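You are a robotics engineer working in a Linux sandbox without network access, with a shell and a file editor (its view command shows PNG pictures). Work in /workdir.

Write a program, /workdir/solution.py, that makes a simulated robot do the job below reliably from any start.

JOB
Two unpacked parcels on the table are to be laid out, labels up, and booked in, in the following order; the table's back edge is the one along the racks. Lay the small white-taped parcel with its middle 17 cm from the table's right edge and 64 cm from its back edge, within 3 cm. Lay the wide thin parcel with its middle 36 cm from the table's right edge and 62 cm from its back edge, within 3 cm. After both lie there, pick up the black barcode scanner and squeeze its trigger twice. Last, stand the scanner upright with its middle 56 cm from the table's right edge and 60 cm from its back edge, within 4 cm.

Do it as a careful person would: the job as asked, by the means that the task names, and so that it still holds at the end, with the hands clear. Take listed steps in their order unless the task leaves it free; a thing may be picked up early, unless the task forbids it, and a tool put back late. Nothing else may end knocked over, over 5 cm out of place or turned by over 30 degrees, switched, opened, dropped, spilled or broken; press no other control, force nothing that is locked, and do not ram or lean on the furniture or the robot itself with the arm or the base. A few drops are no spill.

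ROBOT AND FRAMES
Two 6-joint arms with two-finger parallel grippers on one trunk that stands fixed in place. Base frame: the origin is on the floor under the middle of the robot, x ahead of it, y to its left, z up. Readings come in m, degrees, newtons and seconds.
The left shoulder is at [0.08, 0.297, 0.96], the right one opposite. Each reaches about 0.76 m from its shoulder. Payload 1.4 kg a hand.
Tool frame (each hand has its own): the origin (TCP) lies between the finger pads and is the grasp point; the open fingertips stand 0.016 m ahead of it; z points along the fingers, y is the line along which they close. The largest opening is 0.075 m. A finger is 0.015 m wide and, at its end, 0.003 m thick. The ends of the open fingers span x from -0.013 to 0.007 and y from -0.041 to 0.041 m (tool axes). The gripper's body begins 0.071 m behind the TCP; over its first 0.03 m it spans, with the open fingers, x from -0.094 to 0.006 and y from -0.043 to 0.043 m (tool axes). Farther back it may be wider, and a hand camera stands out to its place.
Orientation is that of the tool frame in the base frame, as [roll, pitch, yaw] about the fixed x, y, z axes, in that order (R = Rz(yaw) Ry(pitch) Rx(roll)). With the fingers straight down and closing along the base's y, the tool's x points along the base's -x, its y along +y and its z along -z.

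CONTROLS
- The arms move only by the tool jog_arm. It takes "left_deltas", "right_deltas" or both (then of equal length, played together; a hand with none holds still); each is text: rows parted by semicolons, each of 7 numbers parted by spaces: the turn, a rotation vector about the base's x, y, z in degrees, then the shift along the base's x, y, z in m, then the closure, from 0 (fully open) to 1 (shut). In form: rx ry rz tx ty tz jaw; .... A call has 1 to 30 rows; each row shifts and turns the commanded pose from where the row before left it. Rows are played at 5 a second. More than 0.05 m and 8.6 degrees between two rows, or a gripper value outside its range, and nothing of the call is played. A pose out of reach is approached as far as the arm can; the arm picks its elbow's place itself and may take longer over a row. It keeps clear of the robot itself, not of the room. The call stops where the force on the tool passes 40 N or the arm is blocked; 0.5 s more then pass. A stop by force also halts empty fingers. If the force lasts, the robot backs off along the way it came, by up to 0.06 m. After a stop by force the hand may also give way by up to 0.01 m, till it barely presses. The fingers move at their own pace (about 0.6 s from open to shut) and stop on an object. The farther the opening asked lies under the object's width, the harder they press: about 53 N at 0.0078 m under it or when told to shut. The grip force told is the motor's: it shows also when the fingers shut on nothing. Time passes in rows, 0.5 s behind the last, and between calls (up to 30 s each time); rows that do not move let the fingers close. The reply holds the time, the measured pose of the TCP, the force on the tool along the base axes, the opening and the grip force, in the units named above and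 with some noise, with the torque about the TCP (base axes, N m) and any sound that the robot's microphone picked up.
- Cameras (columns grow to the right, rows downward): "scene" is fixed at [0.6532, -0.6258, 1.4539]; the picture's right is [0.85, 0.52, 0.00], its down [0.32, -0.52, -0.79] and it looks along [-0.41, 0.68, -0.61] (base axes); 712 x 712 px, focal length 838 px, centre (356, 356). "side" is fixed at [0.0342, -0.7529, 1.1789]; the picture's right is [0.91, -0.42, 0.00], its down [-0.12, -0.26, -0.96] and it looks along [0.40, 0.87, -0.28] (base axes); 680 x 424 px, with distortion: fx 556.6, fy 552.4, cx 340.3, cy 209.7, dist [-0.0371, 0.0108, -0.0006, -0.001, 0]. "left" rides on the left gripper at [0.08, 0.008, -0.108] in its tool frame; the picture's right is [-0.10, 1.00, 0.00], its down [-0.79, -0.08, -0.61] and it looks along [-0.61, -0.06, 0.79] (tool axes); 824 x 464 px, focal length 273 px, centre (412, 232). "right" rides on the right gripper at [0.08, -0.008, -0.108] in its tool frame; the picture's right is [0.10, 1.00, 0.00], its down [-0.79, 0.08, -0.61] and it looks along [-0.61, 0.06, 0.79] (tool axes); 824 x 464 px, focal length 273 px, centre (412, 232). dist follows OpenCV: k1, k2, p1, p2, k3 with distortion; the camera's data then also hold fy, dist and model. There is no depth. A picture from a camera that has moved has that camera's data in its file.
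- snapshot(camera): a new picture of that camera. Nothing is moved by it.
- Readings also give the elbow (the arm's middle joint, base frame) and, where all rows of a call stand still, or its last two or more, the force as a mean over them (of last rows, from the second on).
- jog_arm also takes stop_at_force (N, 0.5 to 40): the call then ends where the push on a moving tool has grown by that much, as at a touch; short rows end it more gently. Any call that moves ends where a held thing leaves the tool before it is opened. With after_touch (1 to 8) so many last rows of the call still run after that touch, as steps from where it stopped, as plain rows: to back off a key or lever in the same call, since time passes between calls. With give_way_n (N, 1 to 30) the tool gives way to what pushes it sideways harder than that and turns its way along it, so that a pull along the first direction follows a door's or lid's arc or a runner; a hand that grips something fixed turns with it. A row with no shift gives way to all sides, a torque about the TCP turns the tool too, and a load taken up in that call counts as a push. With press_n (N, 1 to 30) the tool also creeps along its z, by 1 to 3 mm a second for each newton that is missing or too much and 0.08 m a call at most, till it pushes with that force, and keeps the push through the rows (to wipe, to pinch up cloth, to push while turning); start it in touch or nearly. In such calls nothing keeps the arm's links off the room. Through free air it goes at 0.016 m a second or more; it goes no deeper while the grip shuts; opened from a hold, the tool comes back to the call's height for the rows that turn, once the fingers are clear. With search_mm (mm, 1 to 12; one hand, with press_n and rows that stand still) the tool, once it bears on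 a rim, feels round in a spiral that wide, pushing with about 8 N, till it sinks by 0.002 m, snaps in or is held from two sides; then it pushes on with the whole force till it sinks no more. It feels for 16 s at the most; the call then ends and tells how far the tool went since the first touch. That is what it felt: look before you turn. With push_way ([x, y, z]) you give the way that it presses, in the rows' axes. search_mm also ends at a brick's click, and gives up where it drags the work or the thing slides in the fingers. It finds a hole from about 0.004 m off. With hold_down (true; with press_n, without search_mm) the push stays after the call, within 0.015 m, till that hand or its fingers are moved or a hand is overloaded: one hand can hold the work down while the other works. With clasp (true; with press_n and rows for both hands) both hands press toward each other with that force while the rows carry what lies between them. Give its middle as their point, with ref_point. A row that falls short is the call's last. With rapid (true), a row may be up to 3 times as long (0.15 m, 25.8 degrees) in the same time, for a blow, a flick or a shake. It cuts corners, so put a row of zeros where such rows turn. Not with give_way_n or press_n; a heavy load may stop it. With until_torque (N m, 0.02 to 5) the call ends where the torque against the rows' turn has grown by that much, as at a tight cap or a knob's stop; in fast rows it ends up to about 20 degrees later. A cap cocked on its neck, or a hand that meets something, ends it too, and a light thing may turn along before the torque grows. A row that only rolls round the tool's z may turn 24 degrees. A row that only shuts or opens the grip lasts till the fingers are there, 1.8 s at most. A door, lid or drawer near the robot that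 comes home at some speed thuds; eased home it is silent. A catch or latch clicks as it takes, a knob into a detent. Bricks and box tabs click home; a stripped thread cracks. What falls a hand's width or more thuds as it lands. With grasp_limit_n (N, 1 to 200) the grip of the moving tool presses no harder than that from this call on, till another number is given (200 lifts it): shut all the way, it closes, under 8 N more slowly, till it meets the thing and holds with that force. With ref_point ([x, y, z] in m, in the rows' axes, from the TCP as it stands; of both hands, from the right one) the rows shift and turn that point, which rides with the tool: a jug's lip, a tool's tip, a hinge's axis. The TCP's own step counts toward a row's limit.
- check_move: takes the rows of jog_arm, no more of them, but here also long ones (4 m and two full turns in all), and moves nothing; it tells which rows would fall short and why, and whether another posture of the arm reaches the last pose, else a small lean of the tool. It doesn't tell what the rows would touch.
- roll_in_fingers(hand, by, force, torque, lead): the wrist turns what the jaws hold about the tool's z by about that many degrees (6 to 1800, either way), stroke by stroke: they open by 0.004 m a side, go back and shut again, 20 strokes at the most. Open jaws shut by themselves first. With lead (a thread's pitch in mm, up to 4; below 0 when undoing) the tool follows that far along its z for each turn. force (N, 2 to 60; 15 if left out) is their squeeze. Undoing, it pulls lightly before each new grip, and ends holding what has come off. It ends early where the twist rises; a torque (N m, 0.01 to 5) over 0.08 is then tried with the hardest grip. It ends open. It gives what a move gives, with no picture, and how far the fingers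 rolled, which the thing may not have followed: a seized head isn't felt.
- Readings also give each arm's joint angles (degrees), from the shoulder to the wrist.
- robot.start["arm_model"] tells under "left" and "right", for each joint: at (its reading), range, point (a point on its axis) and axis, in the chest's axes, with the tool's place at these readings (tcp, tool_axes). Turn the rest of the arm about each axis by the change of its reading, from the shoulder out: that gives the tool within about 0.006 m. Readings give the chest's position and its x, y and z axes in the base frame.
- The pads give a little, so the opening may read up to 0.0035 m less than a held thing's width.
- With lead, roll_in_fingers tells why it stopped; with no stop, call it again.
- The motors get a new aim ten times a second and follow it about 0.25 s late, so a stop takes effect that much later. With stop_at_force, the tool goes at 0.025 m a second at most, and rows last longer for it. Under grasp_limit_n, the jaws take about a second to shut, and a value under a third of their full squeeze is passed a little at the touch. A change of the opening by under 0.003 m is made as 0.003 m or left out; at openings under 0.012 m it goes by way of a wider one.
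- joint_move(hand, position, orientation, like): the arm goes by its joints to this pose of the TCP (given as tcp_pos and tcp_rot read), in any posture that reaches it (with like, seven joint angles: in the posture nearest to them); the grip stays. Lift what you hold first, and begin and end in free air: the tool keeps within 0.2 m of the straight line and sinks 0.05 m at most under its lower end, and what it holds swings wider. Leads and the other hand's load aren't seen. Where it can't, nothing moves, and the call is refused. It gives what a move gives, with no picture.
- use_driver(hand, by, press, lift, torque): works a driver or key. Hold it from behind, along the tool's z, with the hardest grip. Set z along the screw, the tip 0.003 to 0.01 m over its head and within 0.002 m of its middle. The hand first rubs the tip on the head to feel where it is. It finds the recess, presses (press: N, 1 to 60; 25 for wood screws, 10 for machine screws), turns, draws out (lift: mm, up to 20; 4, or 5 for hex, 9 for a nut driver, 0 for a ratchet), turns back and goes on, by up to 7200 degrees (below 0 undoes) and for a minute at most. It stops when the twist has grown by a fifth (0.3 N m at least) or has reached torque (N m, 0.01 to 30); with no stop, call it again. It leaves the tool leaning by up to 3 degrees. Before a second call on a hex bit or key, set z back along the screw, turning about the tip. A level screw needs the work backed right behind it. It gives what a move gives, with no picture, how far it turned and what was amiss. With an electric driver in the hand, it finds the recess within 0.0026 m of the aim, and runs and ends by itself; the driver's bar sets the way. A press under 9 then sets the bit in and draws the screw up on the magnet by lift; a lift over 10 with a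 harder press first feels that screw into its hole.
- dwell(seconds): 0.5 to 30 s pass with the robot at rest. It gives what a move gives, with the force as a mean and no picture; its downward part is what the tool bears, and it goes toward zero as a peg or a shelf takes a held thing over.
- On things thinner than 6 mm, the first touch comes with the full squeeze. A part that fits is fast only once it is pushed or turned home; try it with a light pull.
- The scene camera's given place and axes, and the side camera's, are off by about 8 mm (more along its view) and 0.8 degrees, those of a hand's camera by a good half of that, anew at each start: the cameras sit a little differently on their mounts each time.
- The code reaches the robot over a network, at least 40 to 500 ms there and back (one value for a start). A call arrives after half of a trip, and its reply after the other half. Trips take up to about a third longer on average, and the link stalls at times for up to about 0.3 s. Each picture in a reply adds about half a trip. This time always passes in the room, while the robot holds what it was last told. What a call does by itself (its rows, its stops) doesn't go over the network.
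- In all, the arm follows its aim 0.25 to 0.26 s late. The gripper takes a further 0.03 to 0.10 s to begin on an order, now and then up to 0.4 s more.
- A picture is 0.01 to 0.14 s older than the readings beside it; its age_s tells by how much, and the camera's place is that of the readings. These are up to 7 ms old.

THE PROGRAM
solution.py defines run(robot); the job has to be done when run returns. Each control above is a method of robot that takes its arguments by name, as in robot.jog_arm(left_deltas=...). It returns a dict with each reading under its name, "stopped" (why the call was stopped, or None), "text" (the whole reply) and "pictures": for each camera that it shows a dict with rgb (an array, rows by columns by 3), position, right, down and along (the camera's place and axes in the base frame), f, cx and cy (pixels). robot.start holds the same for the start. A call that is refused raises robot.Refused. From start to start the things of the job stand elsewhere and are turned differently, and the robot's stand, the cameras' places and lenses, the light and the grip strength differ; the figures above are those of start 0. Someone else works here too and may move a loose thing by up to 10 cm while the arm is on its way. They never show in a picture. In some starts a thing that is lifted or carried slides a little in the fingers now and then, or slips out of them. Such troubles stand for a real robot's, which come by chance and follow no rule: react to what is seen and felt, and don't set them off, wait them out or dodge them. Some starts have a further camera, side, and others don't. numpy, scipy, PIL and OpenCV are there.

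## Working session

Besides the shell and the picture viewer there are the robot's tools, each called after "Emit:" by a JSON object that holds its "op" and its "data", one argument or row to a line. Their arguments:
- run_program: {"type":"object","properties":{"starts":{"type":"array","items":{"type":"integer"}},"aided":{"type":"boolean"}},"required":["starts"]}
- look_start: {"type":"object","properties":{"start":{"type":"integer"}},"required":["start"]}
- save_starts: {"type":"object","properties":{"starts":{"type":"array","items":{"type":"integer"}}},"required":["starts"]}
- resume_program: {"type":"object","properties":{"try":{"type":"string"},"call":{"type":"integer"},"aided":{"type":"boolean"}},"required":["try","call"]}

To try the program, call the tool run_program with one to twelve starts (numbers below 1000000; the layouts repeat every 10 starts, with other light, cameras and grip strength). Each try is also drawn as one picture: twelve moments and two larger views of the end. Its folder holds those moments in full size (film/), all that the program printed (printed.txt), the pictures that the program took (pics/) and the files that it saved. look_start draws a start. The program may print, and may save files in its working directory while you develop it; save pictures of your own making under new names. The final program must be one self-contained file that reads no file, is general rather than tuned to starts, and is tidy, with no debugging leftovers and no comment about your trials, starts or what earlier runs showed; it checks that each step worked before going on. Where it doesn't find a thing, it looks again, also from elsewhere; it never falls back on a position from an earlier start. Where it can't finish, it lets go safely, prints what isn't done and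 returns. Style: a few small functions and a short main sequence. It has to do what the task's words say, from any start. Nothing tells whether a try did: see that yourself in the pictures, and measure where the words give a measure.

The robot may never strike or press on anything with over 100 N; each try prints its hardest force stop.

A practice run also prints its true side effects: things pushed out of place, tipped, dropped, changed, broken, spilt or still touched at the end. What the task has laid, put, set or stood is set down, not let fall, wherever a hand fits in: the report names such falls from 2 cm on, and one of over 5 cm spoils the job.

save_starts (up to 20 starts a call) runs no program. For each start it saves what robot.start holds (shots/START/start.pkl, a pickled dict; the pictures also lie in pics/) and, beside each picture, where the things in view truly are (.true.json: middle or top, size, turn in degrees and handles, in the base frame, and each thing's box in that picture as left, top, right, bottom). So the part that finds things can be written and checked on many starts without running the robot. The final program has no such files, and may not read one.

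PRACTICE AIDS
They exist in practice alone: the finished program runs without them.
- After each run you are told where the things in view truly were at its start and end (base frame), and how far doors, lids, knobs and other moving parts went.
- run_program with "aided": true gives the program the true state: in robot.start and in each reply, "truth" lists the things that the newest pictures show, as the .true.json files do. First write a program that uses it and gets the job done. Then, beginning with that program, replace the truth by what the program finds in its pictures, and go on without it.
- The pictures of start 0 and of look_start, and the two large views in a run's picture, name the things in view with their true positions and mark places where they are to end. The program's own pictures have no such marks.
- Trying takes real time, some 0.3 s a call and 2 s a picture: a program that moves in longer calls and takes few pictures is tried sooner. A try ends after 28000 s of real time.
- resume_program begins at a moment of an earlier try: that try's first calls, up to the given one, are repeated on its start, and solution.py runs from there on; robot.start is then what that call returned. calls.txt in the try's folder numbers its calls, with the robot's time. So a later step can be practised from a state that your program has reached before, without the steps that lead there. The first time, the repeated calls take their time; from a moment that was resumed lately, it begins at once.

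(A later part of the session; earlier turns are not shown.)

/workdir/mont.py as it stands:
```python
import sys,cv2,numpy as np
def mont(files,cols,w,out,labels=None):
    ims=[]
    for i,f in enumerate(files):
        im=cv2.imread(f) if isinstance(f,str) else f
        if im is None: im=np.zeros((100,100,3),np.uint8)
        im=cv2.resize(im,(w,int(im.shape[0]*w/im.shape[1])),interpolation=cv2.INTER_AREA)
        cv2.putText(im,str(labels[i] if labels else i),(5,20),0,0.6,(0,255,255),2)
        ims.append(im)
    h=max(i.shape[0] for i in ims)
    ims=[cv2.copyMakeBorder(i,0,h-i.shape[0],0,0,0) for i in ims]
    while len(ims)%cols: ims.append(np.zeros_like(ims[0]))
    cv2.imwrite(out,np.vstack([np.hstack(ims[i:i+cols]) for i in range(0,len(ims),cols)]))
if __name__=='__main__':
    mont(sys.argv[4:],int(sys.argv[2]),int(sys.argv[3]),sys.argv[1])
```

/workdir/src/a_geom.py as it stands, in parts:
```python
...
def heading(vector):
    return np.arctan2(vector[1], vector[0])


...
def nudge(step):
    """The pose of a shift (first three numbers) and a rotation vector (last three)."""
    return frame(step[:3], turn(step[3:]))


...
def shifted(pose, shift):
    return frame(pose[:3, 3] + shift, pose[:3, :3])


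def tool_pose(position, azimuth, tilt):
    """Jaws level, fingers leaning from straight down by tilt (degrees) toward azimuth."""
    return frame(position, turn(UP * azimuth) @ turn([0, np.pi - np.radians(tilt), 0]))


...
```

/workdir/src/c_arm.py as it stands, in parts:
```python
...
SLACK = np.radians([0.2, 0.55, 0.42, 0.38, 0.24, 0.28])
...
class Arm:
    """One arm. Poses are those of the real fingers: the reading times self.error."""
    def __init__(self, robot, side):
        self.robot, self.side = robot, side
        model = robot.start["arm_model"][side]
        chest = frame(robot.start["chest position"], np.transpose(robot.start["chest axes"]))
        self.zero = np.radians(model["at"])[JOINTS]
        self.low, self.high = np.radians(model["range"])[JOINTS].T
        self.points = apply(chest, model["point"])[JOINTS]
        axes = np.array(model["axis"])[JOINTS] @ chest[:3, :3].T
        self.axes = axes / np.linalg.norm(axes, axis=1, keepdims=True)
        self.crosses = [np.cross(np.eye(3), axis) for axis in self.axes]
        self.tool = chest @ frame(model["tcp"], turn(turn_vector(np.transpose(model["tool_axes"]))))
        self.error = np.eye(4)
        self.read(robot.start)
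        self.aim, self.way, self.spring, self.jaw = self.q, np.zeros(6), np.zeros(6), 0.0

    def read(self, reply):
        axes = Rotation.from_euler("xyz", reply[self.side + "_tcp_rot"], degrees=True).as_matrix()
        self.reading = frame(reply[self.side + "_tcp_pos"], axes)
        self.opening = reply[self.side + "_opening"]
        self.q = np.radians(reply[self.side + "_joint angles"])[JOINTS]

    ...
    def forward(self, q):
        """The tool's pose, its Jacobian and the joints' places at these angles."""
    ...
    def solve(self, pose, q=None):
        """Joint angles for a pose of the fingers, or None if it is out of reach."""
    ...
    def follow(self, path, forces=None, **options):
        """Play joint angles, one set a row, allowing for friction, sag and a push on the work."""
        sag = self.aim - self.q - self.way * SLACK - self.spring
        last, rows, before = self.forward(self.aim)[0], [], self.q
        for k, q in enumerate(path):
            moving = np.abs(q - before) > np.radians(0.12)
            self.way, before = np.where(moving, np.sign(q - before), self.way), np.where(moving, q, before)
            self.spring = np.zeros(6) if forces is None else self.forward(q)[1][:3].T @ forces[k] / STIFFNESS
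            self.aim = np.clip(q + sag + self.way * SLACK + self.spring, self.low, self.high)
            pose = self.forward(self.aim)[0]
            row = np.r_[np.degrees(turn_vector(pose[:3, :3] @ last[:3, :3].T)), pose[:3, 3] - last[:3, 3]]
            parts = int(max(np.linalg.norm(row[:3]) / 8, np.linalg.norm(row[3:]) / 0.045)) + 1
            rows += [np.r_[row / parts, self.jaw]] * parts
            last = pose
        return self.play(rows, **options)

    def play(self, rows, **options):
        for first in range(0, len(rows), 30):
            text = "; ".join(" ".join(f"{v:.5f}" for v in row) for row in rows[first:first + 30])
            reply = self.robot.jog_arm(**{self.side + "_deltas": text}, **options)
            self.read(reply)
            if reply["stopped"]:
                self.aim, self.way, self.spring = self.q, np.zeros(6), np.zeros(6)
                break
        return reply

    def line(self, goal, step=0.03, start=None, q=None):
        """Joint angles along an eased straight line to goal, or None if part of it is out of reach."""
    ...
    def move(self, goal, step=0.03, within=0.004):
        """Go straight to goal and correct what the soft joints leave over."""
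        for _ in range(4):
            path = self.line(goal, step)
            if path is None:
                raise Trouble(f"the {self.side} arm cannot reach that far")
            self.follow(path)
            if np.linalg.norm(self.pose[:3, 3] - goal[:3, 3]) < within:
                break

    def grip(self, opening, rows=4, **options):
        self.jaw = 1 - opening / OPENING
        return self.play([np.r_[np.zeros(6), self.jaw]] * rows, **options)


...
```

```bash
cd /workdir; cat runs/005_start3/printed.txt | head -80; cat runs/005_start3/calls.txt | cut -c1-260 | head -70
```

```text
press [ 0.5464 -0.0728  0.8243] -> [0.548, -0.072, 0.777] 0.0 0 open 0.0
[-1.2, 0.6, 9.5] [-0.1155  3.3141  1.745   1.5648 -0.1075 -0.1135] [ 0.      2.6001  1.5344  2.4425 -0.1785 -0.0004]
load [ 0.5461 -0.077   0.8235] -> [0.548, -0.072, 0.777] 0.0 0 open 0.0
drag [ 0.5487 -0.1181  0.8247] -> [0.55, -0.11, 0.777] -1.0 0 open 0.0
    [5.3, 6.5, 6.0] [ 2.3 -2.8  0.4] [-1.7135  2.2065  2.3731  3.9264  3.0385 -1.3766] [-1.9244  2.7008  1.9575  5.1498  4.852  -1.3436]
drag [ 0.5476 -0.1592  0.8243] -> [0.548, -0.147, 0.777] 0.0 0 open 0.0
    [2.8, 5.2, 7.7] [ 1.2 -1.4  0. ] [-1.5641  2.2925  1.9533  3.8524  3.0362 -1.1269] [-1.9245  2.5905  1.8549  4.5636  5.072  -1.3436]
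drag [ 0.5281 -0.225   0.8078] -> [0.548, -0.147, 0.777] 0.0 0 open 0.0
    [-3.9, 0.5, 2.7] [-18.3 -24.7 -16.5] [-0.0359  1.4774  0.2444  0.5077  0.5948 -0.2306] [-1.9245  2.4933  1.7374  3.9155  5.2721 -1.3436]
drag [ 0.5401 -0.2457  0.8053] -> [0.548, -0.147, 0.777] 0.0 0 open 0.0
    [0.4, 1.5, -1.8] [ -6.3  -2.9 -19. ] [-0.1083 -0.8425  0.0082 -0.2719 -0.3474 -0.2706] [-1.9245  2.411   1.6108  3.2152  5.4439 -1.3433]
Fe [-0.3434  0.0677  1.3223]
unload [ 0.5401 -0.2466  0.8054] -> [0.548, -0.147, 0.777] 0.0 0 open 0.0
lift [ 0.5389 -0.2468  0.8631] -> [0.548, -0.147, 0.777] 0.0 0 open 0.0
press [0.4577 0.0632 0.877 ] -> [0.46, 0.068, 0.772] 0.0 0 open 0.0
[2.2, 1.8, 0.2] [  2.8789  29.3499  29.2239 -49.5142   0.2479  -1.6842] [ 0.      2.999   1.8244  3.7155 -0.2878 -0.0006]
load [0.477  0.0385 0.8771] -> [0.46, 0.068, 0.772] 0.0 0 open 0.0
drag [0.4888 0.0412 0.8897] -> [0.46, 0.068, 0.772] 0.0 0 open 0.0
    [-2.2, -0.5, -0.3] [ 6.1   9.25 12.7 ] [  1.1229  27.5757  32.5278 -50.6773  -0.4541  -3.5458] [-2.377   2.964   1.8889  3.6915  5.7469 -1.5561]
drag [0.4974 0.0058 0.8737] -> [0.46, 0.068, 0.772] 0.0 0 open 0.0
    [4.6, 4.1, 0.7] [-10.3   5.1  -3.3] [  0.3057  28.2651  30.603  -50.8133   0.008   -4.7778] [-2.377   2.9449  1.7954  3.0409  5.8702 -1.5561]
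drag [ 0.5292 -0.019   0.8739] -> [0.46, 0.068, 0.772] 0.0 0 open 0.0
    [-4.0, -2.5, -0.2] [-3.5  11.55 -3.1 ] [ -0.5879  29.1462  29.1059 -49.3502   0.6681  -6.0836] [-2.377   2.9431  1.7072  2.3831  5.9632 -1.5561]
drag [ 0.5597 -0.0471  0.87  ] -> [0.46, 0.068, 0.772] 0.0 0 open 0.0
    [-11.2, -5.1, -1.4] [ 2.  14.7 -7. ] [ -1.7404  27.8379  29.4515 -47.8965   0.595   -7.273 ] [-2.377   2.9587  1.6286  1.7289  6.0265 -1.5561]
Fe [  65.6024   35.0126 -105.1719]
unload [ 0.5821 -0.0297  0.8823] -> [0.46, 0.068, 0.772] 0.0 0 open 0.0
Traceback (most recent call last):
  File "solution.py", line 205, in run
    arm.move(shifted(arm.pose,[0,0,0.06]));show('lift',arm,name)
    ~~~~~~~~^^^^^^^^^^^^^^^^^^^^^^^^^^^^^^
  File "solution.py", line 167, in move
    raise Trouble(f"the {self.side} arm cannot reach that far")
<run_path>.Trouble: the right arm cannot reach that far
1 0.2 s snapshot
2 3.7 s jog_arm
3 5.2 s jog_arm
4 6.1 s jog_arm
5 7.0 s jog_arm
6 8.0 s jog_arm
7 9.9 s jog_arm
8 10.1 s snapshot
9 11.8 s jog_arm
10 12.0 s snapshot
11 13.9 s jog_arm
12 14.1 s snapshot
13 15.9 s jog_arm
14 16.2 s snapshot
15 18.2 s jog_arm
16 18.4 s snapshot
17 20.1 s jog_arm
18 20.3 s snapshot
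19 22.8 s jog_arm
20 23.0 s snapshot
21 24.4 s jog_arm
22 24.7 s snapshot
23 28.9 s jog_arm
24 29.9 s jog_arm
25 30.8 s jog_arm
26 31.7 s jog_arm
27 32.7 s jog_arm
28 33.8 s jog_arm
29 34.7 s jog_arm
30 35.7 s jog_arm
31 36.6 s jog_arm
32 36.8 s snapshot
33 38.5 s jog_arm
34 38.7 s snapshot
35 40.4 s jog_arm
36 40.6 s snapshot
37 42.6 s jog_arm
38 42.9 s snapshot
39 45.1 s jog_arm
40 45.3 s snapshot
41 47.6 s jog_arm
42 47.8 s snapshot
43 48.9 s jog_arm
44 49.1 s snapshot
```

```bash
cd /workdir; python3 - <<'E'
s=open('src/c_arm.py').read()
s=s.replace('''        self.aim, self.way, self.spring, self.jaw = self.q, np.zeros(6), np.zeros(6), 0.0
''','''        self.way, self.spring, self.jaw = np.zeros(6), np.zeros(6), 0.0
''')
s=s.replace('''        sag = self.aim - self.q - self.way * SLACK - self.spring
        last, rows, before = self.forward(self.aim)[0], [], self.q
''','''        last, rows, before = self.forward(self.q + self.way * SLACK + self.spring)[0], [], self.q
''')
s=s.replace('''            self.aim = np.clip(q + sag + self.way * SLACK + self.spring, self.low, self.high)
            pose = self.forward(self.aim)[0]
''','''            pose = self.forward(q + self.way * SLACK + self.spring)[0]
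''')
s=s.replace('''                self.aim, self.way, self.spring = self.q, np.zeros(6), np.zeros(6)
''','''                self.way, self.spring = np.zeros(6), np.zeros(6)
''')
s=s.replace('''            self.follow(path)
            if np''','''            self.last = self.follow(path)
            if np.linalg.norm(self.pose[:3, 3] - goal[:3, 3]) > 0.02 or self.last["stopped"]:
                print("SHORT", self.side, goal[:3, 3], self.last["text"][:600])
                break
            if np''')
open('src/c_arm.py','w').write(s)
E
cat > exp5.py <<'E'

np.set_printoptions(precision=4,suppress=True,linewidth=200)
def run(robot):
    L=Arm(robot,'left');Rr=Arm(robot,'right');T={}
    def look(c='scene'):
        rep=robot.snapshot(camera=c);T.update({o['name']:o for o in rep['truth']});return rep
    look()
    # the pose that failed, left arm still at its start
    s=np.array([0.46,0.068,0.82]);az=heading(s-Rr.points[0])
    Rr.move(tool_pose([0.54,-0.25,0.87],az,25));Rr.move(tool_pose(s+[0,0,0.08],az,30));print(Rr.pose[:3,3]);Rr.move(tool_pose(s+[0,0,0.02],az,30));print(Rr.pose[:3,3])
    Rr.move(tool_pose([0.4,-0.3,1.0],0,40))
    # hand to hand clearance, high above the table
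    c=np.array([0.5,0.0,1.08])
    for azl,azr in((-80,80),(-60,60),(-45,45),(-30,40)):
        azl,azr=np.radians([azl,azr])
        ul=np.array([np.cos(azl),np.sin(azl),0]);ur=np.array([np.cos(azr),np.sin(azr),0])
        try:
            Rr.move(tool_pose(c+[0,-0.2,0.04],azr*0.7,88))
            L.move(tool_pose(c,azl,80));L.grip(0.035)
            Rr.move(tool_pose(c-0.1*ur+[0,0,0.04],azr,90))
            for b in(0.06,0.04,0.02,0):
                Rr.move(tool_pose(c-b*ur+[0,0,0.04],azr,90),0.01);print(np.degrees([azl,azr]),b,(Rr.pose[:3,3]-(c-b*ur+[0,0,0.04]))*1000,(L.pose[:3,3]-c)*1000,Rr.last['right_contact_force'])
            look('side');look('right')
            Rr.move(tool_pose(c-0.1*ur+[0,0,0.04],azr,90))
        except Trouble as e: print(np.degrees([azl,azr]),e)
E
cat src/a_geom.py src/c_arm.py exp5.py > solution.py
```

```text
(no output)
```

Emit:
{"op": "run_program", "data": {
  "starts": [3],
  "aided": true
}}

```text
start 3: the program ran to its end; ended at 99 s after 62 calls; force stops 0; side effects: none; picture: runs/006_start3/film.png
truly, at the start (base frame, m): slim white-taped parcel middle [0.548, -0.072, 0.777], turned 0.0 degrees; sorting table middle [0.774, 0.22, 0.375], turned -90.0 degrees; thin flat parcel middle [0.46, 0.068, 0.772], turned 0.0 degrees; barcode scanner middle [0.555, 0.222, 0.846], turned -178.0 degrees; barcode scanner trigger middle [0.554, 0.255, 0.875], turned to -0.0 degrees (shut 0.0, open 12.0)
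truly, at the end (base frame, m): slim white-taped parcel middle [0.548, -0.072, 0.777], turned 0.0 degrees; sorting table middle [0.774, 0.22, 0.375], turned -90.0 degrees; thin flat parcel middle [0.46, 0.068, 0.772], turned 0.0 degrees; barcode scanner middle [0.555, 0.222, 0.846], turned -178.0 degrees; barcode scanner trigger middle [0.554, 0.255, 0.875], turned to -0.0 degrees (shut 0.0, open 12.0)
truly, parts that move: barcode scanner trigger turns from 0 (shut) to 12 (open) degrees: -0 at the start, -0 to -0 on the way, -0 at the end
.1409]
right
[0.4596 0.0685 0.8801]
[-80.  80.] 0.06 [-1.1811  0.7885  0.4   ] [0.  0.1 1.1] [-4.7, -1.7, -2.0]
[-80.  80.] 0.04 [-0.7541 -0.3077  0.9   ] [0.  0.1 1.1] [-3.5, -0.6, -1.5]
[-80.  80.] 0.02 [ 0.973  -0.1038 -2.4   ] [0.  0.1 1.1] [-3.8, -0.5, 2.3]
[-80.  80.] 0 [ 0.4 -2.6  0.5] [0.  0.1 1.1] [-5.5, -3.6, -1.7]
[-60.  60.] 0.06 [ 0.     -0.8385  0.6   ] [ 0.1 -0.5 -3.4] [-5.9, -3.0, -2.9]
[-60.  60.] 0.04 [-0.2    0.341 -0.3  ] [ 0.1 -0.5 -3.4] [-7.3, -2.1, -2.6]
[-60.  60.] 0.02 [ 0.     -3.2795 -0.8   ] [ 0.1 -0.5 -3.4] [-6.3, -5.1, -2.7]
[-60.  60.] 0 [ 2.8 -2.5 -0.8] [ 0.1 -0.5 -3.4] [-5.7, -11.5, -2.5]
SHORT right [ 0.45   -0.0866  1.12  ] time: 56.9
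left_tcp_pos: [0.5011, 0.0001, 1.0766]
left_tcp_rot: [-179.3, 79.5, 121.1]
left_contact_force: [4.4, -2.4, 0.7]
left_wrist_torque: [0.05, 0.01, 0.06]
left_opening: 0.0349
left_grasp_force: 0.1
left_joint angles: [24.6, 13.0, 0.0, 102.4, -12.7, 55.6, -7.1]
left_elbow: [0.1319, 0.267, 1.2171]
right_tcp_pos: [0.4367, -0.0645, 1.1269]
right_tcp_rot: [-10.9, 88.8, 52.7]
right_contact_force: [4.0, 1.5, 1.3]
right_wrist_torque: [0.01, -0.06, -0.04]
right_opening: 0.0749
right_grasp_force: 0.2
right_joint angles: [15.9, -5.6, 0.0, 122.5, -28.6, 42.4, 1.0]
right_elbow: [0.0551, -0.302, 1.223
[-45.  45.] 0.06 [0.3264 0.9264 0.3   ] [-0.7  0.2 -1.2] [1.3, -0.4, -3.3]
[-45.  45.] 0.04 [-1.1157 -1.1157 -0.2   ] [-0.7  0.2 -1.2] [-4.7, -4.4, -2.1]
[-45.  45.] 0.02 [-0.3579  0.1421 -3.    ] [-0.7  0.2 -1.2] [-1.0, -4.3, -3.8]
[-45.  45.] 0 [-2.2  0.1 -3.2] [-0.7  0.2 -1.2] [-8.8, -9.2, -0.6]
[-30.  40.] 0.06 [ 0.2627 -0.8327 -3.1   ] [0.4 0.2 3.2] [1.3, -1.8, -2.3]
[-30.  40.] 0.04 [ 0.1418 -0.7885 -3.7   ] [0.4 0.2 3.2] [-5.9, -6.1, -1.7]
[-30.  40.] 0.02 [-0.0791 -1.8442 -2.4   ] [0.4 0.2 3.2] [-7.2, -10.3, -2.7]
[-30.  40.] 0 [-1.  -1.6 -1.3] [0.4 0.2 3.2] [-9.9, -11.5, -2.5]
SHORT right [ 0.4234 -0.0643  1.12  ] time: 99.2
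left_tcp_pos: [0.5005, -0.0004, 1.089]
left_tcp_rot: [-178.5, 81.3, 151.9]
left_contact_force: [0.7, -0.1, -2.2]
left_wrist_torque: [-0.02, -0.12, 0.01]
left_opening: 0.0349
left_grasp_force: 0.0
left_joint angles: [36.1, 7.9, 0.0, 107.8, -17.0, 96.4, 1.2]
left_elbow: [0.1062, 0.2671, 1.2211]
right_tcp_pos: [0.4252, -0.0546, 1.139]
right_tcp_rot: [-2.2, 86.4, 38.6]
right_contact_force: [2.1, 2.0, 2.0]
right_wrist_torque: [-0.06, 0.08, -0.06]
right_opening: 0.0749
right_grasp_force: 0.0
right_joint angles: [29.7, -15.0, 0.0, 129.6, -28.2, 78.9, 0.6]
right_elbow: [0.0181, -0.3239, 1.2
```

```bash
cd /workdir; head -40 runs/006_start3/printed.txt; ls runs/006_start3/pics; grep -n -i -E "short|clear|itself|block" runs/006_start3/printed.txt | head
```

```text
[0.4598 0.0681 0.8996]
SHORT right [0.46  0.068 0.84 ] time: 9.3
left_tcp_pos: [0.3077, 0.1267, 1.004]
left_tcp_rot: [-179.4, 0.1, 179.7]
left_contact_force: [-0.7, 0.5, -0.2]
left_wrist_torque: [0.01, 0.01, 0.01]
left_opening: 0.0749
left_grasp_force: 0.0
left_joint angles: [30.5, 14.8, 0.0, 82.3, 82.5, 89.5, 30.2]
left_elbow: [0.135, 0.256, 1.2149]
right_tcp_pos: [0.4596, 0.0685, 0.8801]
right_tcp_rot: [179.9, 29.8, -137.5]
right_contact_force: [1.8, 1.1, 2.2]
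right_wrist_torque: [0.05, 0.05, 0.02]
right_opening: 0.0749
right_grasp_force: 0.1
right_joint angles: [42.7, 46.6, 0.0, 64.2, 39.4, 89.9, 0.1]
right_elbow: [0.2162, -0.157, 1.1409]
right
[0.4596 0.0685 0.8801]
[-80.  80.] 0.06 [-1.1811  0.7885  0.4   ] [0.  0.1 1.1] [-4.7, -1.7, -2.0]
[-80.  80.] 0.04 [-0.7541 -0.3077  0.9   ] [0.  0.1 1.1] [-3.5, -0.6, -1.5]
[-80.  80.] 0.02 [ 0.973  -0.1038 -2.4   ] [0.  0.1 1.1] [-3.8, -0.5, 2.3]
[-80.  80.] 0 [ 0.4 -2.6  0.5] [0.  0.1 1.1] [-5.5, -3.6, -1.7]
[-60.  60.] 0.06 [ 0.     -0.8385  0.6   ] [ 0.1 -0.5 -3.4] [-5.9, -3.0, -2.9]
[-60.  60.] 0.04 [-0.2    0.341 -0.3  ] [ 0.1 -0.5 -3.4] [-7.3, -2.1, -2.6]
[-60.  60.] 0.02 [ 0.     -3.2795 -0.8   ] [ 0.1 -0.5 -3.4] [-6.3, -5.1, -2.7]
[-60.  60.] 0 [ 2.8 -2.5 -0.8] [ 0.1 -0.5 -3.4] [-5.7, -11.5, -2.5]
SHORT right [ 0.45   -0.0866  1.12  ] time: 56.9
left_tcp_pos: [0.5011, 0.0001, 1.0766]
left_tcp_rot: [-179.3, 79.5, 121.1]
left_contact_force: [4.4, -2.4, 0.7]
left_wrist_torque: [0.05, 0.01, 0.06]
left_opening: 0.0349
left_grasp_force: 0.1
left_joint angles: [24.6, 13.0, 0.0, 102.4, -12.7, 55.6, -7.1]
left_elbow: [0.1319, 0.267, 1.2171]
right_tcp_pos: [0.4367, -0.0645, 1.1269]
right_tcp_rot: [-10.9, 88.8, 52.7]
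right_contact_force: [4.0, 1.5, 1.3]
000_left.json
000_left.png
000_right.json
000_right.png
000_scene.json
000_scene.png
000_side.json
000_side.png
001_scene.json
001_scene.png
018_side.json
018_side.png
019_right.json
019_right.png
037_side.json
037_side.png
038_right.json
038_right.png
055_side.json
055_side.png
056_right.json
056_right.png
075_side.json
075_side.png
076_right.json
076_right.png
2:SHORT right [0.46  0.068 0.84 ] time: 9.3
29:SHORT right [ 0.45   -0.0866  1.12  ] time: 56.9
54:SHORT right [ 0.4234 -0.0643  1.12  ] time: 99.2
```

View /workdir/runs/006_start3/film.png

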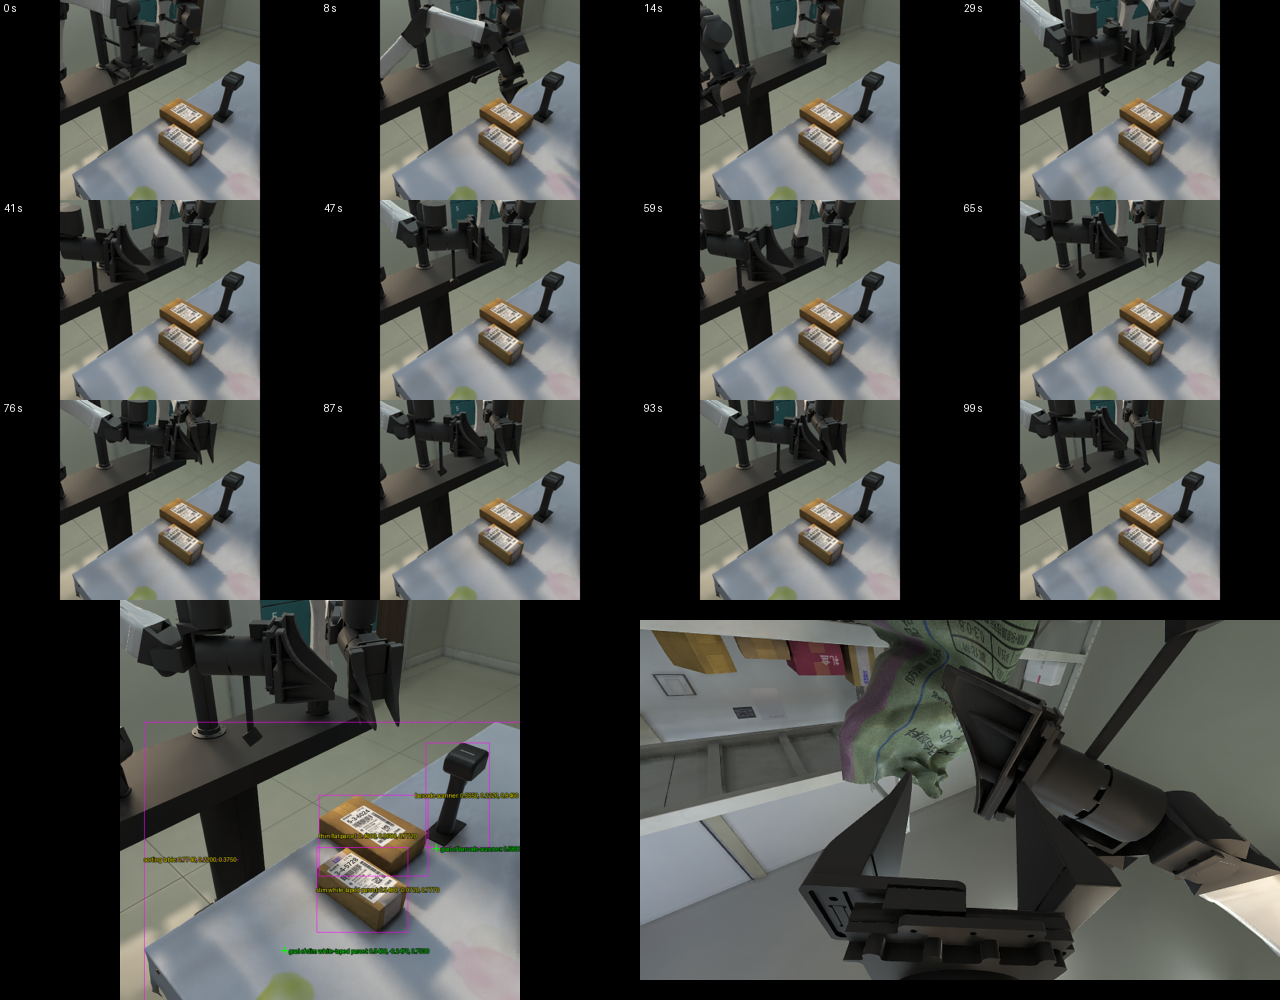

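```bash
cd /workdir; sed -i 's/self.last\["text"\]\[:600\]/self.last["stopped"], self.last["text"].split("chest axes")[-1][40:]/' src/c_arm.py
cat > exp5.py <<'E'

np.set_printoptions(precision=4,suppress=True,linewidth=200)
def run(robot):
    L=Arm(robot,'left');Rr=Arm(robot,'right');T={}
    print(np.degrees(Rr.low),np.degrees(Rr.high))
    s=np.array([0.46,0.068,0.82]);az=heading(s-Rr.points[0])
    Rr.move(tool_pose([0.54,-0.25,0.87],az,25));Rr.move(tool_pose(s+[0,0,0.08],az,30));print(Rr.pose[:3,3])
    print(robot.check_move(right_deltas="0 0 0 0 0 -0.02 0;0 0 0 0 0 -0.02 0;0 0 0 0 0 -0.02 0")['text'])
    Rr.move(tool_pose(s+[0,0,0.02],az,30));print(Rr.pose[:3,3]);print(Rr.last['text'])
    L.move(tool_pose([0.3,0.4,1.0],0.3,10))
    Rr.move(tool_pose(s+[0,0,0.02],az,30));print(Rr.pose[:3,3])
E
cat src/a_geom.py src/c_arm.py exp5.py > solution.py
```

```text
(no output)
```

Emit:
{"op": "run_program", "data": {
  "starts": [3],
  "aided": true
}}

```text
start 3: the program ran to its end; ended at 15 s after 6 calls; force stops 0; side effects: none; picture: runs/007_start3/film.png
truly, at the start (base frame, m): slim white-taped parcel middle [0.548, -0.072, 0.777], turned 0.0 degrees; sorting table middle [0.774, 0.22, 0.375], turned -90.0 degrees; thin flat parcel middle [0.46, 0.068, 0.772], turned 0.0 degrees; barcode scanner middle [0.555, 0.222, 0.846], turned -178.0 degrees; barcode scanner trigger middle [0.554, 0.255, 0.875], turned to -0.0 degrees (shut 0.0, open 12.0)
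truly, at the end (base frame, m): slim white-taped parcel middle [0.548, -0.072, 0.777], turned 0.0 degrees; sorting table middle [0.774, 0.22, 0.375], turned -90.0 degrees; thin flat parcel middle [0.46, 0.068, 0.772], turned 0.0 degrees; barcode scanner middle [0.555, 0.222, 0.846], turned -178.0 degrees; barcode scanner trigger middle [0.554, 0.255, 0.875], turned to -0.0 degrees (shut 0.0, open 12.0)
truly, parts that move: barcode scanner trigger turns from 0 (shut) to 12 (open) degrees: -0 at the start, -0 to -0 on the way, -0 at the end
[-148.  -88.    2.  -88.    2. -118.] [173. 118. 175.  88. 178. 118.]
[0.4599 0.0688 0.9002]
right hand would fall short: row 2, 3 (row 2: the arm would meet the other arm; short by 0.019 m and 0.0 degrees; no clear posture reaches the last pose from here; it does with the tool turned by [0.0, 14.0, 5.0] degrees about the base axes)
SHORT right [0.46  0.068 0.84 ] None 0, 0.0, 1.0]]
[0.4599 0.068  0.8808]
time: 9.5
left_tcp_pos: [0.3077, 0.1267, 1.004]
left_tcp_rot: [-179.4, 0.1, 179.7]
left_contact_force: [-0.8, 0.6, -0.3]
left_wrist_torque: [0.01, 0.01, 0.01]
left_opening: 0.0749
left_grasp_force: 0.0
left_joint angles: [30.5, 14.8, 0.0, 82.3, 82.5, 89.5, 30.2]
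left_elbow: [0.135, 0.256, 1.2149]
right_tcp_pos: [0.4599, 0.068, 0.8808]
right_tcp_rot: [179.8, 29.9, -137.4]
right_contact_force: [5.9, 5.4, 2.5]
right_wrist_torque: [0.01, 0.1, -0.02]
right_opening: 0.0749
right_grasp_force: 0.1
right_joint angles: [42.6, 46.5, 0.0, 64.3, 39.4, 89.8, -0.1]
right_elbow: [0.2162, -0.157, 1.1419]
right hand out of reach, approached as far as the arm can: row 2 (row 2: the arm would meet the other arm; short by 0.013 m and 0.0 degrees)
right joints allow a turn about the tool's z of: [120.0, 0.0]
chest position: [0.0001, -0.0001, 0.9601]
chest axes: [[1.0, 0.0, 0.0], [0.0, 1.0, 0.0], [0.0, 0.0, 1.0]]
[0.4599 0.0682 0.8411]
```

```bash
cd /workdir; cat runs/007_start3/printed.txt
```

```text
[-148.  -88.    2.  -88.    2. -118.] [173. 118. 175.  88. 178. 118.]
[0.4599 0.0688 0.9002]
right hand would fall short: row 2, 3 (row 2: the arm would meet the other arm; short by 0.019 m and 0.0 degrees; no clear posture reaches the last pose from here; it does with the tool turned by [0.0, 14.0, 5.0] degrees about the base axes)
SHORT right [0.46  0.068 0.84 ] None 0, 0.0, 1.0]]
[0.4599 0.068  0.8808]
time: 9.5
left_tcp_pos: [0.3077, 0.1267, 1.004]
left_tcp_rot: [-179.4, 0.1, 179.7]
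left_contact_force: [-0.8, 0.6, -0.3]
left_wrist_torque: [0.01, 0.01, 0.01]
left_opening: 0.0749
left_grasp_force: 0.0
left_joint angles: [30.5, 14.8, 0.0, 82.3, 82.5, 89.5, 30.2]
left_elbow: [0.135, 0.256, 1.2149]
right_tcp_pos: [0.4599, 0.068, 0.8808]
right_tcp_rot: [179.8, 29.9, -137.4]
right_contact_force: [5.9, 5.4, 2.5]
right_wrist_torque: [0.01, 0.1, -0.02]
right_opening: 0.0749
right_grasp_force: 0.1
right_joint angles: [42.6, 46.5, 0.0, 64.3, 39.4, 89.8, -0.1]
right_elbow: [0.2162, -0.157, 1.1419]
right hand out of reach, approached as far as the arm can: row 2 (row 2: the arm would meet the other arm; short by 0.013 m and 0.0 degrees)
right joints allow a turn about the tool's z of: [120.0, 0.0]
chest position: [0.0001, -0.0001, 0.9601]
chest axes: [[1.0, 0.0, 0.0], [0.0, 1.0, 0.0], [0.0, 0.0, 1.0]]
[0.4599 0.0682 0.8411]
```

```bash
cd /workdir; python3 - <<'E'
s=open('src/c_arm.py').read()
s=s.replace('''self.last["stopped"], self.last["text"].split("chest axes")[-1][40:]''','''self.last["stopped"], [l for l in self.last["text"].splitlines() if "reach" in l]''')
open('src/c_arm.py','w').write(s)
E
cat > exp4.py <<'E'

np.set_printoptions(precision=4,suppress=True,linewidth=200)
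def run(robot):
    L=Arm(robot,'left');Rr=Arm(robot,'right');T={}
    L.error=nudge(np.r_[0,0,0,np.radians([0.8,2.6,4.6])])
    def look(c='scene'):
        rep=robot.snapshot(camera=c);T.update({o['name']:o for o in rep['truth']});return rep
    L.move(tool_pose([0.28,0.48,1.0],0.6,10))
    look()
    def show(n,a,name):
        look();o=T[name];print(n,a.pose[:3,3],'->',o['centre'],o['yaw'],o['tilt'],'open',a.opening)
    for name,arm,tilt,N,d,off in(('slim white-taped parcel',Rr,25,9,[0,-0.17],[0,0.02]),('thin flat parcel',Rr,30,11,[0.1,-0.125],[0,0])):
        o=T[name];s=np.array(o['centre'])+np.r_[off,0];s[2]=o['foot_top_z'][1]+0.016
        az=heading(s+np.r_[d,0]/2-arm.points[0]);arm.jaw=1
        arm.move(tool_pose(s+[0,0,0.08],az,tilt));arm.move(tool_pose(s+[0,0,0.01],az,tilt),within=0.002)
        F=np.array([0,0,-N]);q=arm.solve(tool_pose(s,az,tilt),arm.q)
        rep=arm.follow([q]*6,[F*k/6 for k in range(1,7)]);show('press',arm,name);print(rep['right_contact_force'])
        p0=arm.pose;u=np.r_[d,0]/np.linalg.norm(d);F2=F+u*0.55*(N+1.5)
        rep=arm.follow([arm.q]*4,[F+(F2-F)*k/4 for k in range(1,5)]);show('load',arm,name)
        for k in range(1,5):
            path=arm.line(shifted(p0,np.r_[d,0]*k/4),0.012);rep=arm.follow(path,[F2]*len(path));show('drag',arm,name)
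            print('   ',rep['right_contact_force'],(arm.pose[:3,3]-shifted(p0,np.r_[d,0]*k/4)[:3,3])*1000)
        arm.follow([arm.q]*8,[F2*(1-k/8)*[1-k/8,1-k/8,1] for k in range(1,9)]);show('unload',arm,name)
        arm.move(shifted(arm.pose,[0,0,0.06]));show('lift',arm,name)
    Rr.move(tool_pose([0.3,-0.3,0.98],0,10))
    name='barcode scanner';c=np.array(T[name]['centre'])
    for tilt,h in((82,0.087),(72,0.075),(64,0.06)):
        c[2]=0.75+h;az=heading(c-L.points[0])-0.4;u=np.array([np.cos(az),np.sin(az),0])
        try:
            L.move(tool_pose(c-0.09*u+[0,0,0.08],az,60));L.move(tool_pose(c-0.06*u,az,tilt),within=0.002);look('left')
            for back in(0.04,0.025,0.015,0.005,0,-0.005):
                L.move(tool_pose(c-back*u,az,tilt),0.01,0.002);show(f'{tilt} {back}',L,name)
                if T[name]['tilt']>2: break
            look('left');look('side')
            L.move(tool_pose(c-0.06*u,az,tilt),0.01)
        except Trouble as e: print(tilt,e)
E
cat src/a_geom.py src/c_arm.py exp4.py > solution.py
```

```text
(no output)
```

Emit:
{"op": "run_program", "data": {
  "starts": [3],
  "aided": true
}}

```text
start 3: the program ran to its end; ended at 100 s after 84 calls; force stops 0; side effects: none; picture: runs/008_start3/film.png
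truly, at the start (base frame, m): slim white-taped parcel middle [0.548, -0.072, 0.777], turned 0.0 degrees; sorting table middle [0.774, 0.22, 0.375], turned -90.0 degrees; thin flat parcel middle [0.46, 0.068, 0.772], turned 0.0 degrees; barcode scanner middle [0.555, 0.222, 0.846], turned -178.0 degrees; barcode scanner trigger middle [0.554, 0.255, 0.875], turned to -0.0 degrees (shut 0.0, open 12.0)
truly, at the end (base frame, m): slim white-taped parcel middle [0.547, -0.224, 0.777], turned -2.0 degrees; sorting table middle [0.774, 0.22, 0.375], turned -90.0 degrees; thin flat parcel middle [0.538, -0.026, 0.772], turned -1.0 degrees; barcode scanner middle [0.558, 0.218, 0.846], turned -178.0 degrees; barcode scanner trigger middle [0.557, 0.252, 0.875], turned to -0.0 degrees (shut 0.0, open 12.0)
truly, parts that move: barcode scanner trigger turns from 0 (shut) to 12 (open) degrees: -0 at the start, -0 to -0 on the way, -0 at the end
press [ 0.5477 -0.0523  0.823 ] -> [0.548, -0.072, 0.777] 0.0 0 open 0.0
[-5.6, -2.4, 11.0]
load [ 0.5473 -0.0557  0.8225] -> [0.548, -0.072, 0.777] 0.0 0 open 0.0
drag [ 0.5484 -0.0917  0.8233] -> [0.549, -0.105, 0.777] 0.0 0 open 0.0
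    [5.2, 8.8, 9.6] [0.7 3.1 0.3]
drag [ 0.5485 -0.1387  0.823 ] -> [0.548, -0.146, 0.777] -1.0 0 open 0.0
    [4.9, 7.2, 9.2] [ 0.8 -1.4  0. ]
drag [ 0.5486 -0.1772  0.8231] -> [0.548, -0.18, 0.777] -1.0 0 open 0.0
    [3.6, 7.8, 10.2] [0.9 2.6 0.1]
drag [ 0.5482 -0.2239  0.823 ] -> [0.547, -0.224, 0.777] -2.0 0 open 0.0
    [4.4, 6.3, 9.9] [ 0.5 -1.6  0. ]
unload [ 0.5488 -0.2204  0.8265] -> [0.547, -0.224, 0.777] -2.0 0 open 0.0
lift [ 0.5493 -0.2209  0.8849] -> [0.547, -0.224, 0.777] -2.0 0 open 0.0
press [0.4584 0.0682 0.8146] -> [0.46, 0.068, 0.772] 0.0 0 open 0.0
[2.4, 3.1, 14.7]
load [0.4609 0.0642 0.8142] -> [0.46, 0.068, 0.772] 0.0 0 open 0.0
drag [0.485  0.0353 0.815 ] -> [0.478, 0.046, 0.772] 0.0 0 open 0.0
    [-1.0, 7.9, 12.3] [ 1.6  -1.65  0.4 ]
drag [0.5069 0.0087 0.8139] -> [0.496, 0.026, 0.772] -1.0 0 open 0.0
    [-8.3, 2.6, 12.8] [-1.5  3.  -0.7]
drag [ 0.536  -0.0288  0.8139] -> [0.521, -0.006, 0.772] -1.0 0 open 0.0
    [-8.3, 2.3, 10.5] [ 2.6  -3.25 -0.7 ]
drag [ 0.5576 -0.0556  0.8139] -> [0.538, -0.026, 0.772] -1.0 0 open 0.0
    [-2.7, 5.3, 12.8] [-0.8  1.2 -0.7]
unload [ 0.5567 -0.0514  0.8176] -> [0.538, -0.026, 0.772] -1.0 0 open 0.0
lift [ 0.5565 -0.0517  0.8785] -> [0.538, -0.026, 0.772] -1.0 0 open 0.0
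82 the left arm cannot reach that far
72 0.04 [0.5209 0.2425 0.8265] -> [0.555, 0.222, 0.846] -178.0 0 open 0.0749
72 0.025 [0.5335 0.235  0.8247] -> [0.555, 0.222, 0.846] -178.0 0 open 0.0749
72 0.015 [0.5416 0.2295 0.8234] -> [0.558, 0.221, 0.847] -178.0 2 open 0.0749
72 0.005 [0.5509 0.225  0.8249] -> [0.565, 0.221, 0.849] -177.0 6 open 0.0749
64 0.04 [0.5215 0.2421 0.8093] -> [0.556, 0.221, 0.846] -178.0 0 open 0.0749
64 0.025 [0.5339 0.2358 0.8098] -> [0.561, 0.22, 0.847] -178.0 2 open 0.0749
64 0.015 [0.5414 0.2289 0.81  ] -> [0.568, 0.219, 0.849] -178.0 6 open 0.0749
```

```bash
cd /workdir; cat runs/008_start3/printed.txt; ls runs/008_start3/pics | grep -v scene
```

```text
press [ 0.5477 -0.0523  0.823 ] -> [0.548, -0.072, 0.777] 0.0 0 open 0.0
[-5.6, -2.4, 11.0]
load [ 0.5473 -0.0557  0.8225] -> [0.548, -0.072, 0.777] 0.0 0 open 0.0
drag [ 0.5484 -0.0917  0.8233] -> [0.549, -0.105, 0.777] 0.0 0 open 0.0
    [5.2, 8.8, 9.6] [0.7 3.1 0.3]
drag [ 0.5485 -0.1387  0.823 ] -> [0.548, -0.146, 0.777] -1.0 0 open 0.0
    [4.9, 7.2, 9.2] [ 0.8 -1.4  0. ]
drag [ 0.5486 -0.1772  0.8231] -> [0.548, -0.18, 0.777] -1.0 0 open 0.0
    [3.6, 7.8, 10.2] [0.9 2.6 0.1]
drag [ 0.5482 -0.2239  0.823 ] -> [0.547, -0.224, 0.777] -2.0 0 open 0.0
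    [4.4, 6.3, 9.9] [ 0.5 -1.6  0. ]
unload [ 0.5488 -0.2204  0.8265] -> [0.547, -0.224, 0.777] -2.0 0 open 0.0
lift [ 0.5493 -0.2209  0.8849] -> [0.547, -0.224, 0.777] -2.0 0 open 0.0
press [0.4584 0.0682 0.8146] -> [0.46, 0.068, 0.772] 0.0 0 open 0.0
[2.4, 3.1, 14.7]
load [0.4609 0.0642 0.8142] -> [0.46, 0.068, 0.772] 0.0 0 open 0.0
drag [0.485  0.0353 0.815 ] -> [0.478, 0.046, 0.772] 0.0 0 open 0.0
    [-1.0, 7.9, 12.3] [ 1.6  -1.65  0.4 ]
drag [0.5069 0.0087 0.8139] -> [0.496, 0.026, 0.772] -1.0 0 open 0.0
    [-8.3, 2.6, 12.8] [-1.5  3.  -0.7]
drag [ 0.536  -0.0288  0.8139] -> [0.521, -0.006, 0.772] -1.0 0 open 0.0
    [-8.3, 2.3, 10.5] [ 2.6  -3.25 -0.7 ]
drag [ 0.5576 -0.0556  0.8139] -> [0.538, -0.026, 0.772] -1.0 0 open 0.0
    [-2.7, 5.3, 12.8] [-0.8  1.2 -0.7]
unload [ 0.5567 -0.0514  0.8176] -> [0.538, -0.026, 0.772] -1.0 0 open 0.0
lift [ 0.5565 -0.0517  0.8785] -> [0.538, -0.026, 0.772] -1.0 0 open 0.0
82 the left arm cannot reach that far
72 0.04 [0.5209 0.2425 0.8265] -> [0.555, 0.222, 0.846] -178.0 0 open 0.0749
72 0.025 [0.5335 0.235  0.8247] -> [0.555, 0.222, 0.846] -178.0 0 open 0.0749
72 0.015 [0.5416 0.2295 0.8234] -> [0.558, 0.221, 0.847] -178.0 2 open 0.0749
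72 0.005 [0.5509 0.225  0.8249] -> [0.565, 0.221, 0.849] -177.0 6 open 0.0749
64 0.04 [0.5215 0.2421 0.8093] -> [0.556, 0.221, 0.846] -178.0 0 open 0.0749
64 0.025 [0.5339 0.2358 0.8098] -> [0.561, 0.22, 0.847] -178.0 2 open 0.0749
64 0.015 [0.5414 0.2289 0.81  ] -> [0.568, 0.219, 0.849] -178.0 6 open 0.0749
000_left.json
000_left.png
000_right.json
000_right.png
000_side.json
000_side.png
055_left.json
055_left.png
067_left.json
067_left.png
068_side.json
068_side.png
077_left.json
077_left.png
087_left.json
087_left.png
088_side.json
088_side.png
```

```bash
cd /workdir; P=runs/008_start3/pics; python3 mont.py view/a.png 2 800 $P/055_left.png $P/067_left.png $P/068_side.png $P/088_side.png; ls $P | tr '\n' ' '
```

```text
000_left.json 000_left.png 000_right.json 000_right.png 000_scene.json 000_scene.png 000_side.json 000_side.png 002_scene.json 002_scene.png 008_scene.json 008_scene.png 010_scene.json 010_scene.png 012_scene.json 012_scene.png 014_scene.json 014_scene.png 016_scene.json 016_scene.png 018_scene.json 018_scene.png 020_scene.json 020_scene.png 023_scene.json 023_scene.png 030_scene.json 030_scene.png 032_scene.json 032_scene.png 034_scene.json 034_scene.png 036_scene.json 036_scene.png 038_scene.json 038_scene.png 040_scene.json 040_scene.png 042_scene.json 042_scene.png 045_scene.json 045_scene.png 055_left.json 055_left.png 057_scene.json 057_scene.png 059_scene.json 059_scene.png 063_scene.json 063_scene.png 066_scene.json 066_scene.png 067_left.json 067_left.png 068_side.json 068_side.png 077_left.json 077_left.png 081_scene.json 081_scene.png 084_scene.json 084_scene.png 086_scene.json 086_scene.png 087_left.json 087_left.png 088_side.json 088_side.png 
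```

View /workdir/view/a.png

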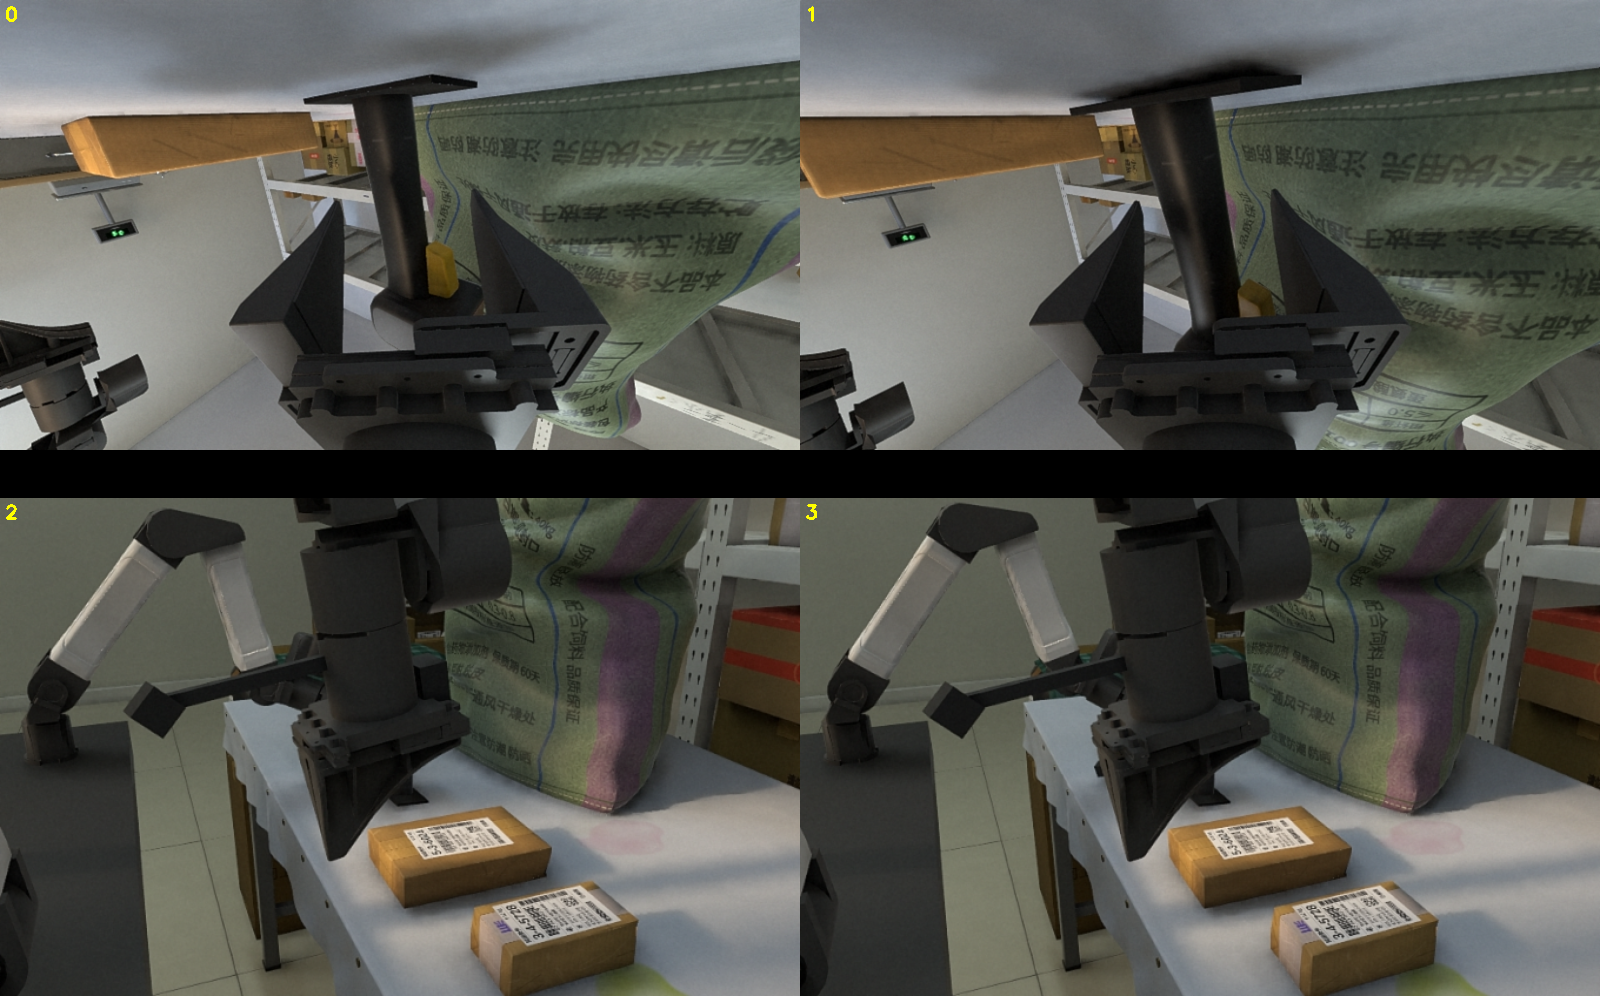

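```bash
cd /workdir; cat > exp6.py <<'E'

np.set_printoptions(precision=4,suppress=True,linewidth=200)
def run(robot):
    L=Arm(robot,'left');Rr=Arm(robot,'right');T={}
    L.error=nudge(np.r_[0,0,0,np.radians([0.8,2.6,4.6])])
    def look(c='scene'):
        rep=robot.snapshot(camera=c);T.update({o['name']:o for o in rep['truth']});return rep
    Rr.move(tool_pose([0.15,-0.55,1.0],-1.0,10))
    look()
    print(T['barcode scanner'],T['barcode scanner trigger'])
    def show(n,a,name):
        look('left');o=T[name];print(n,a.pose[:3,3],'->',o['centre'],o['yaw'],o['tilt'],'open',a.opening,'trig',T['barcode scanner trigger'].get('now'))
    name='barcode scanner';c0=np.array(T[name]['centre']);face=np.radians(T[name]['yaw']-90);f=np.array([np.cos(face),np.sin(face),0])
    az=face-np.pi/2;u=np.array([np.cos(az),np.sin(az),0])
    for tilt,h in((84,0.113),):
        c=c0+0.015*f;c[2]=0.75+h
        for t in (90,86,82,78): print(t,[L.solve(tool_pose(c-b*u,az,t)) is not None for b in (0.06,0.04,0.02,0)])
        L.move(tool_pose(c-0.09*u+[0,0,0.08],az,60));L.move(tool_pose(c-0.06*u,az,tilt-6),within=0.002);look('left');look('side')
        for back in(0.04,0.03,0.022,0.015,0.008,0):
            L.move(tool_pose(c-back*u,az,tilt-max(0,back-0.02)*150),0.01,0.002);show(f'{tilt} {back}',L,name)
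            if T[name]['tilt']>2: break
        look('side');look('scene')
        for F in(2,3,4,6,9,13,20,30):
            rep=L.grip(0.0,8,grasp_limit_n=F);show(f'F {F} {rep["left_grasp_force"]}',L,name);print([l for l in rep['text'].splitlines() if 'sound' in l or 'hear' in l or 'micro' in l])
        look('side');look('scene')
        rep=L.grip(0.075,5,grasp_limit_n=200);show('open',L,name);print(rep['text'])
E
cat src/a_geom.py src/c_arm.py exp6.py > solution.py
```

```text
(no output)
```

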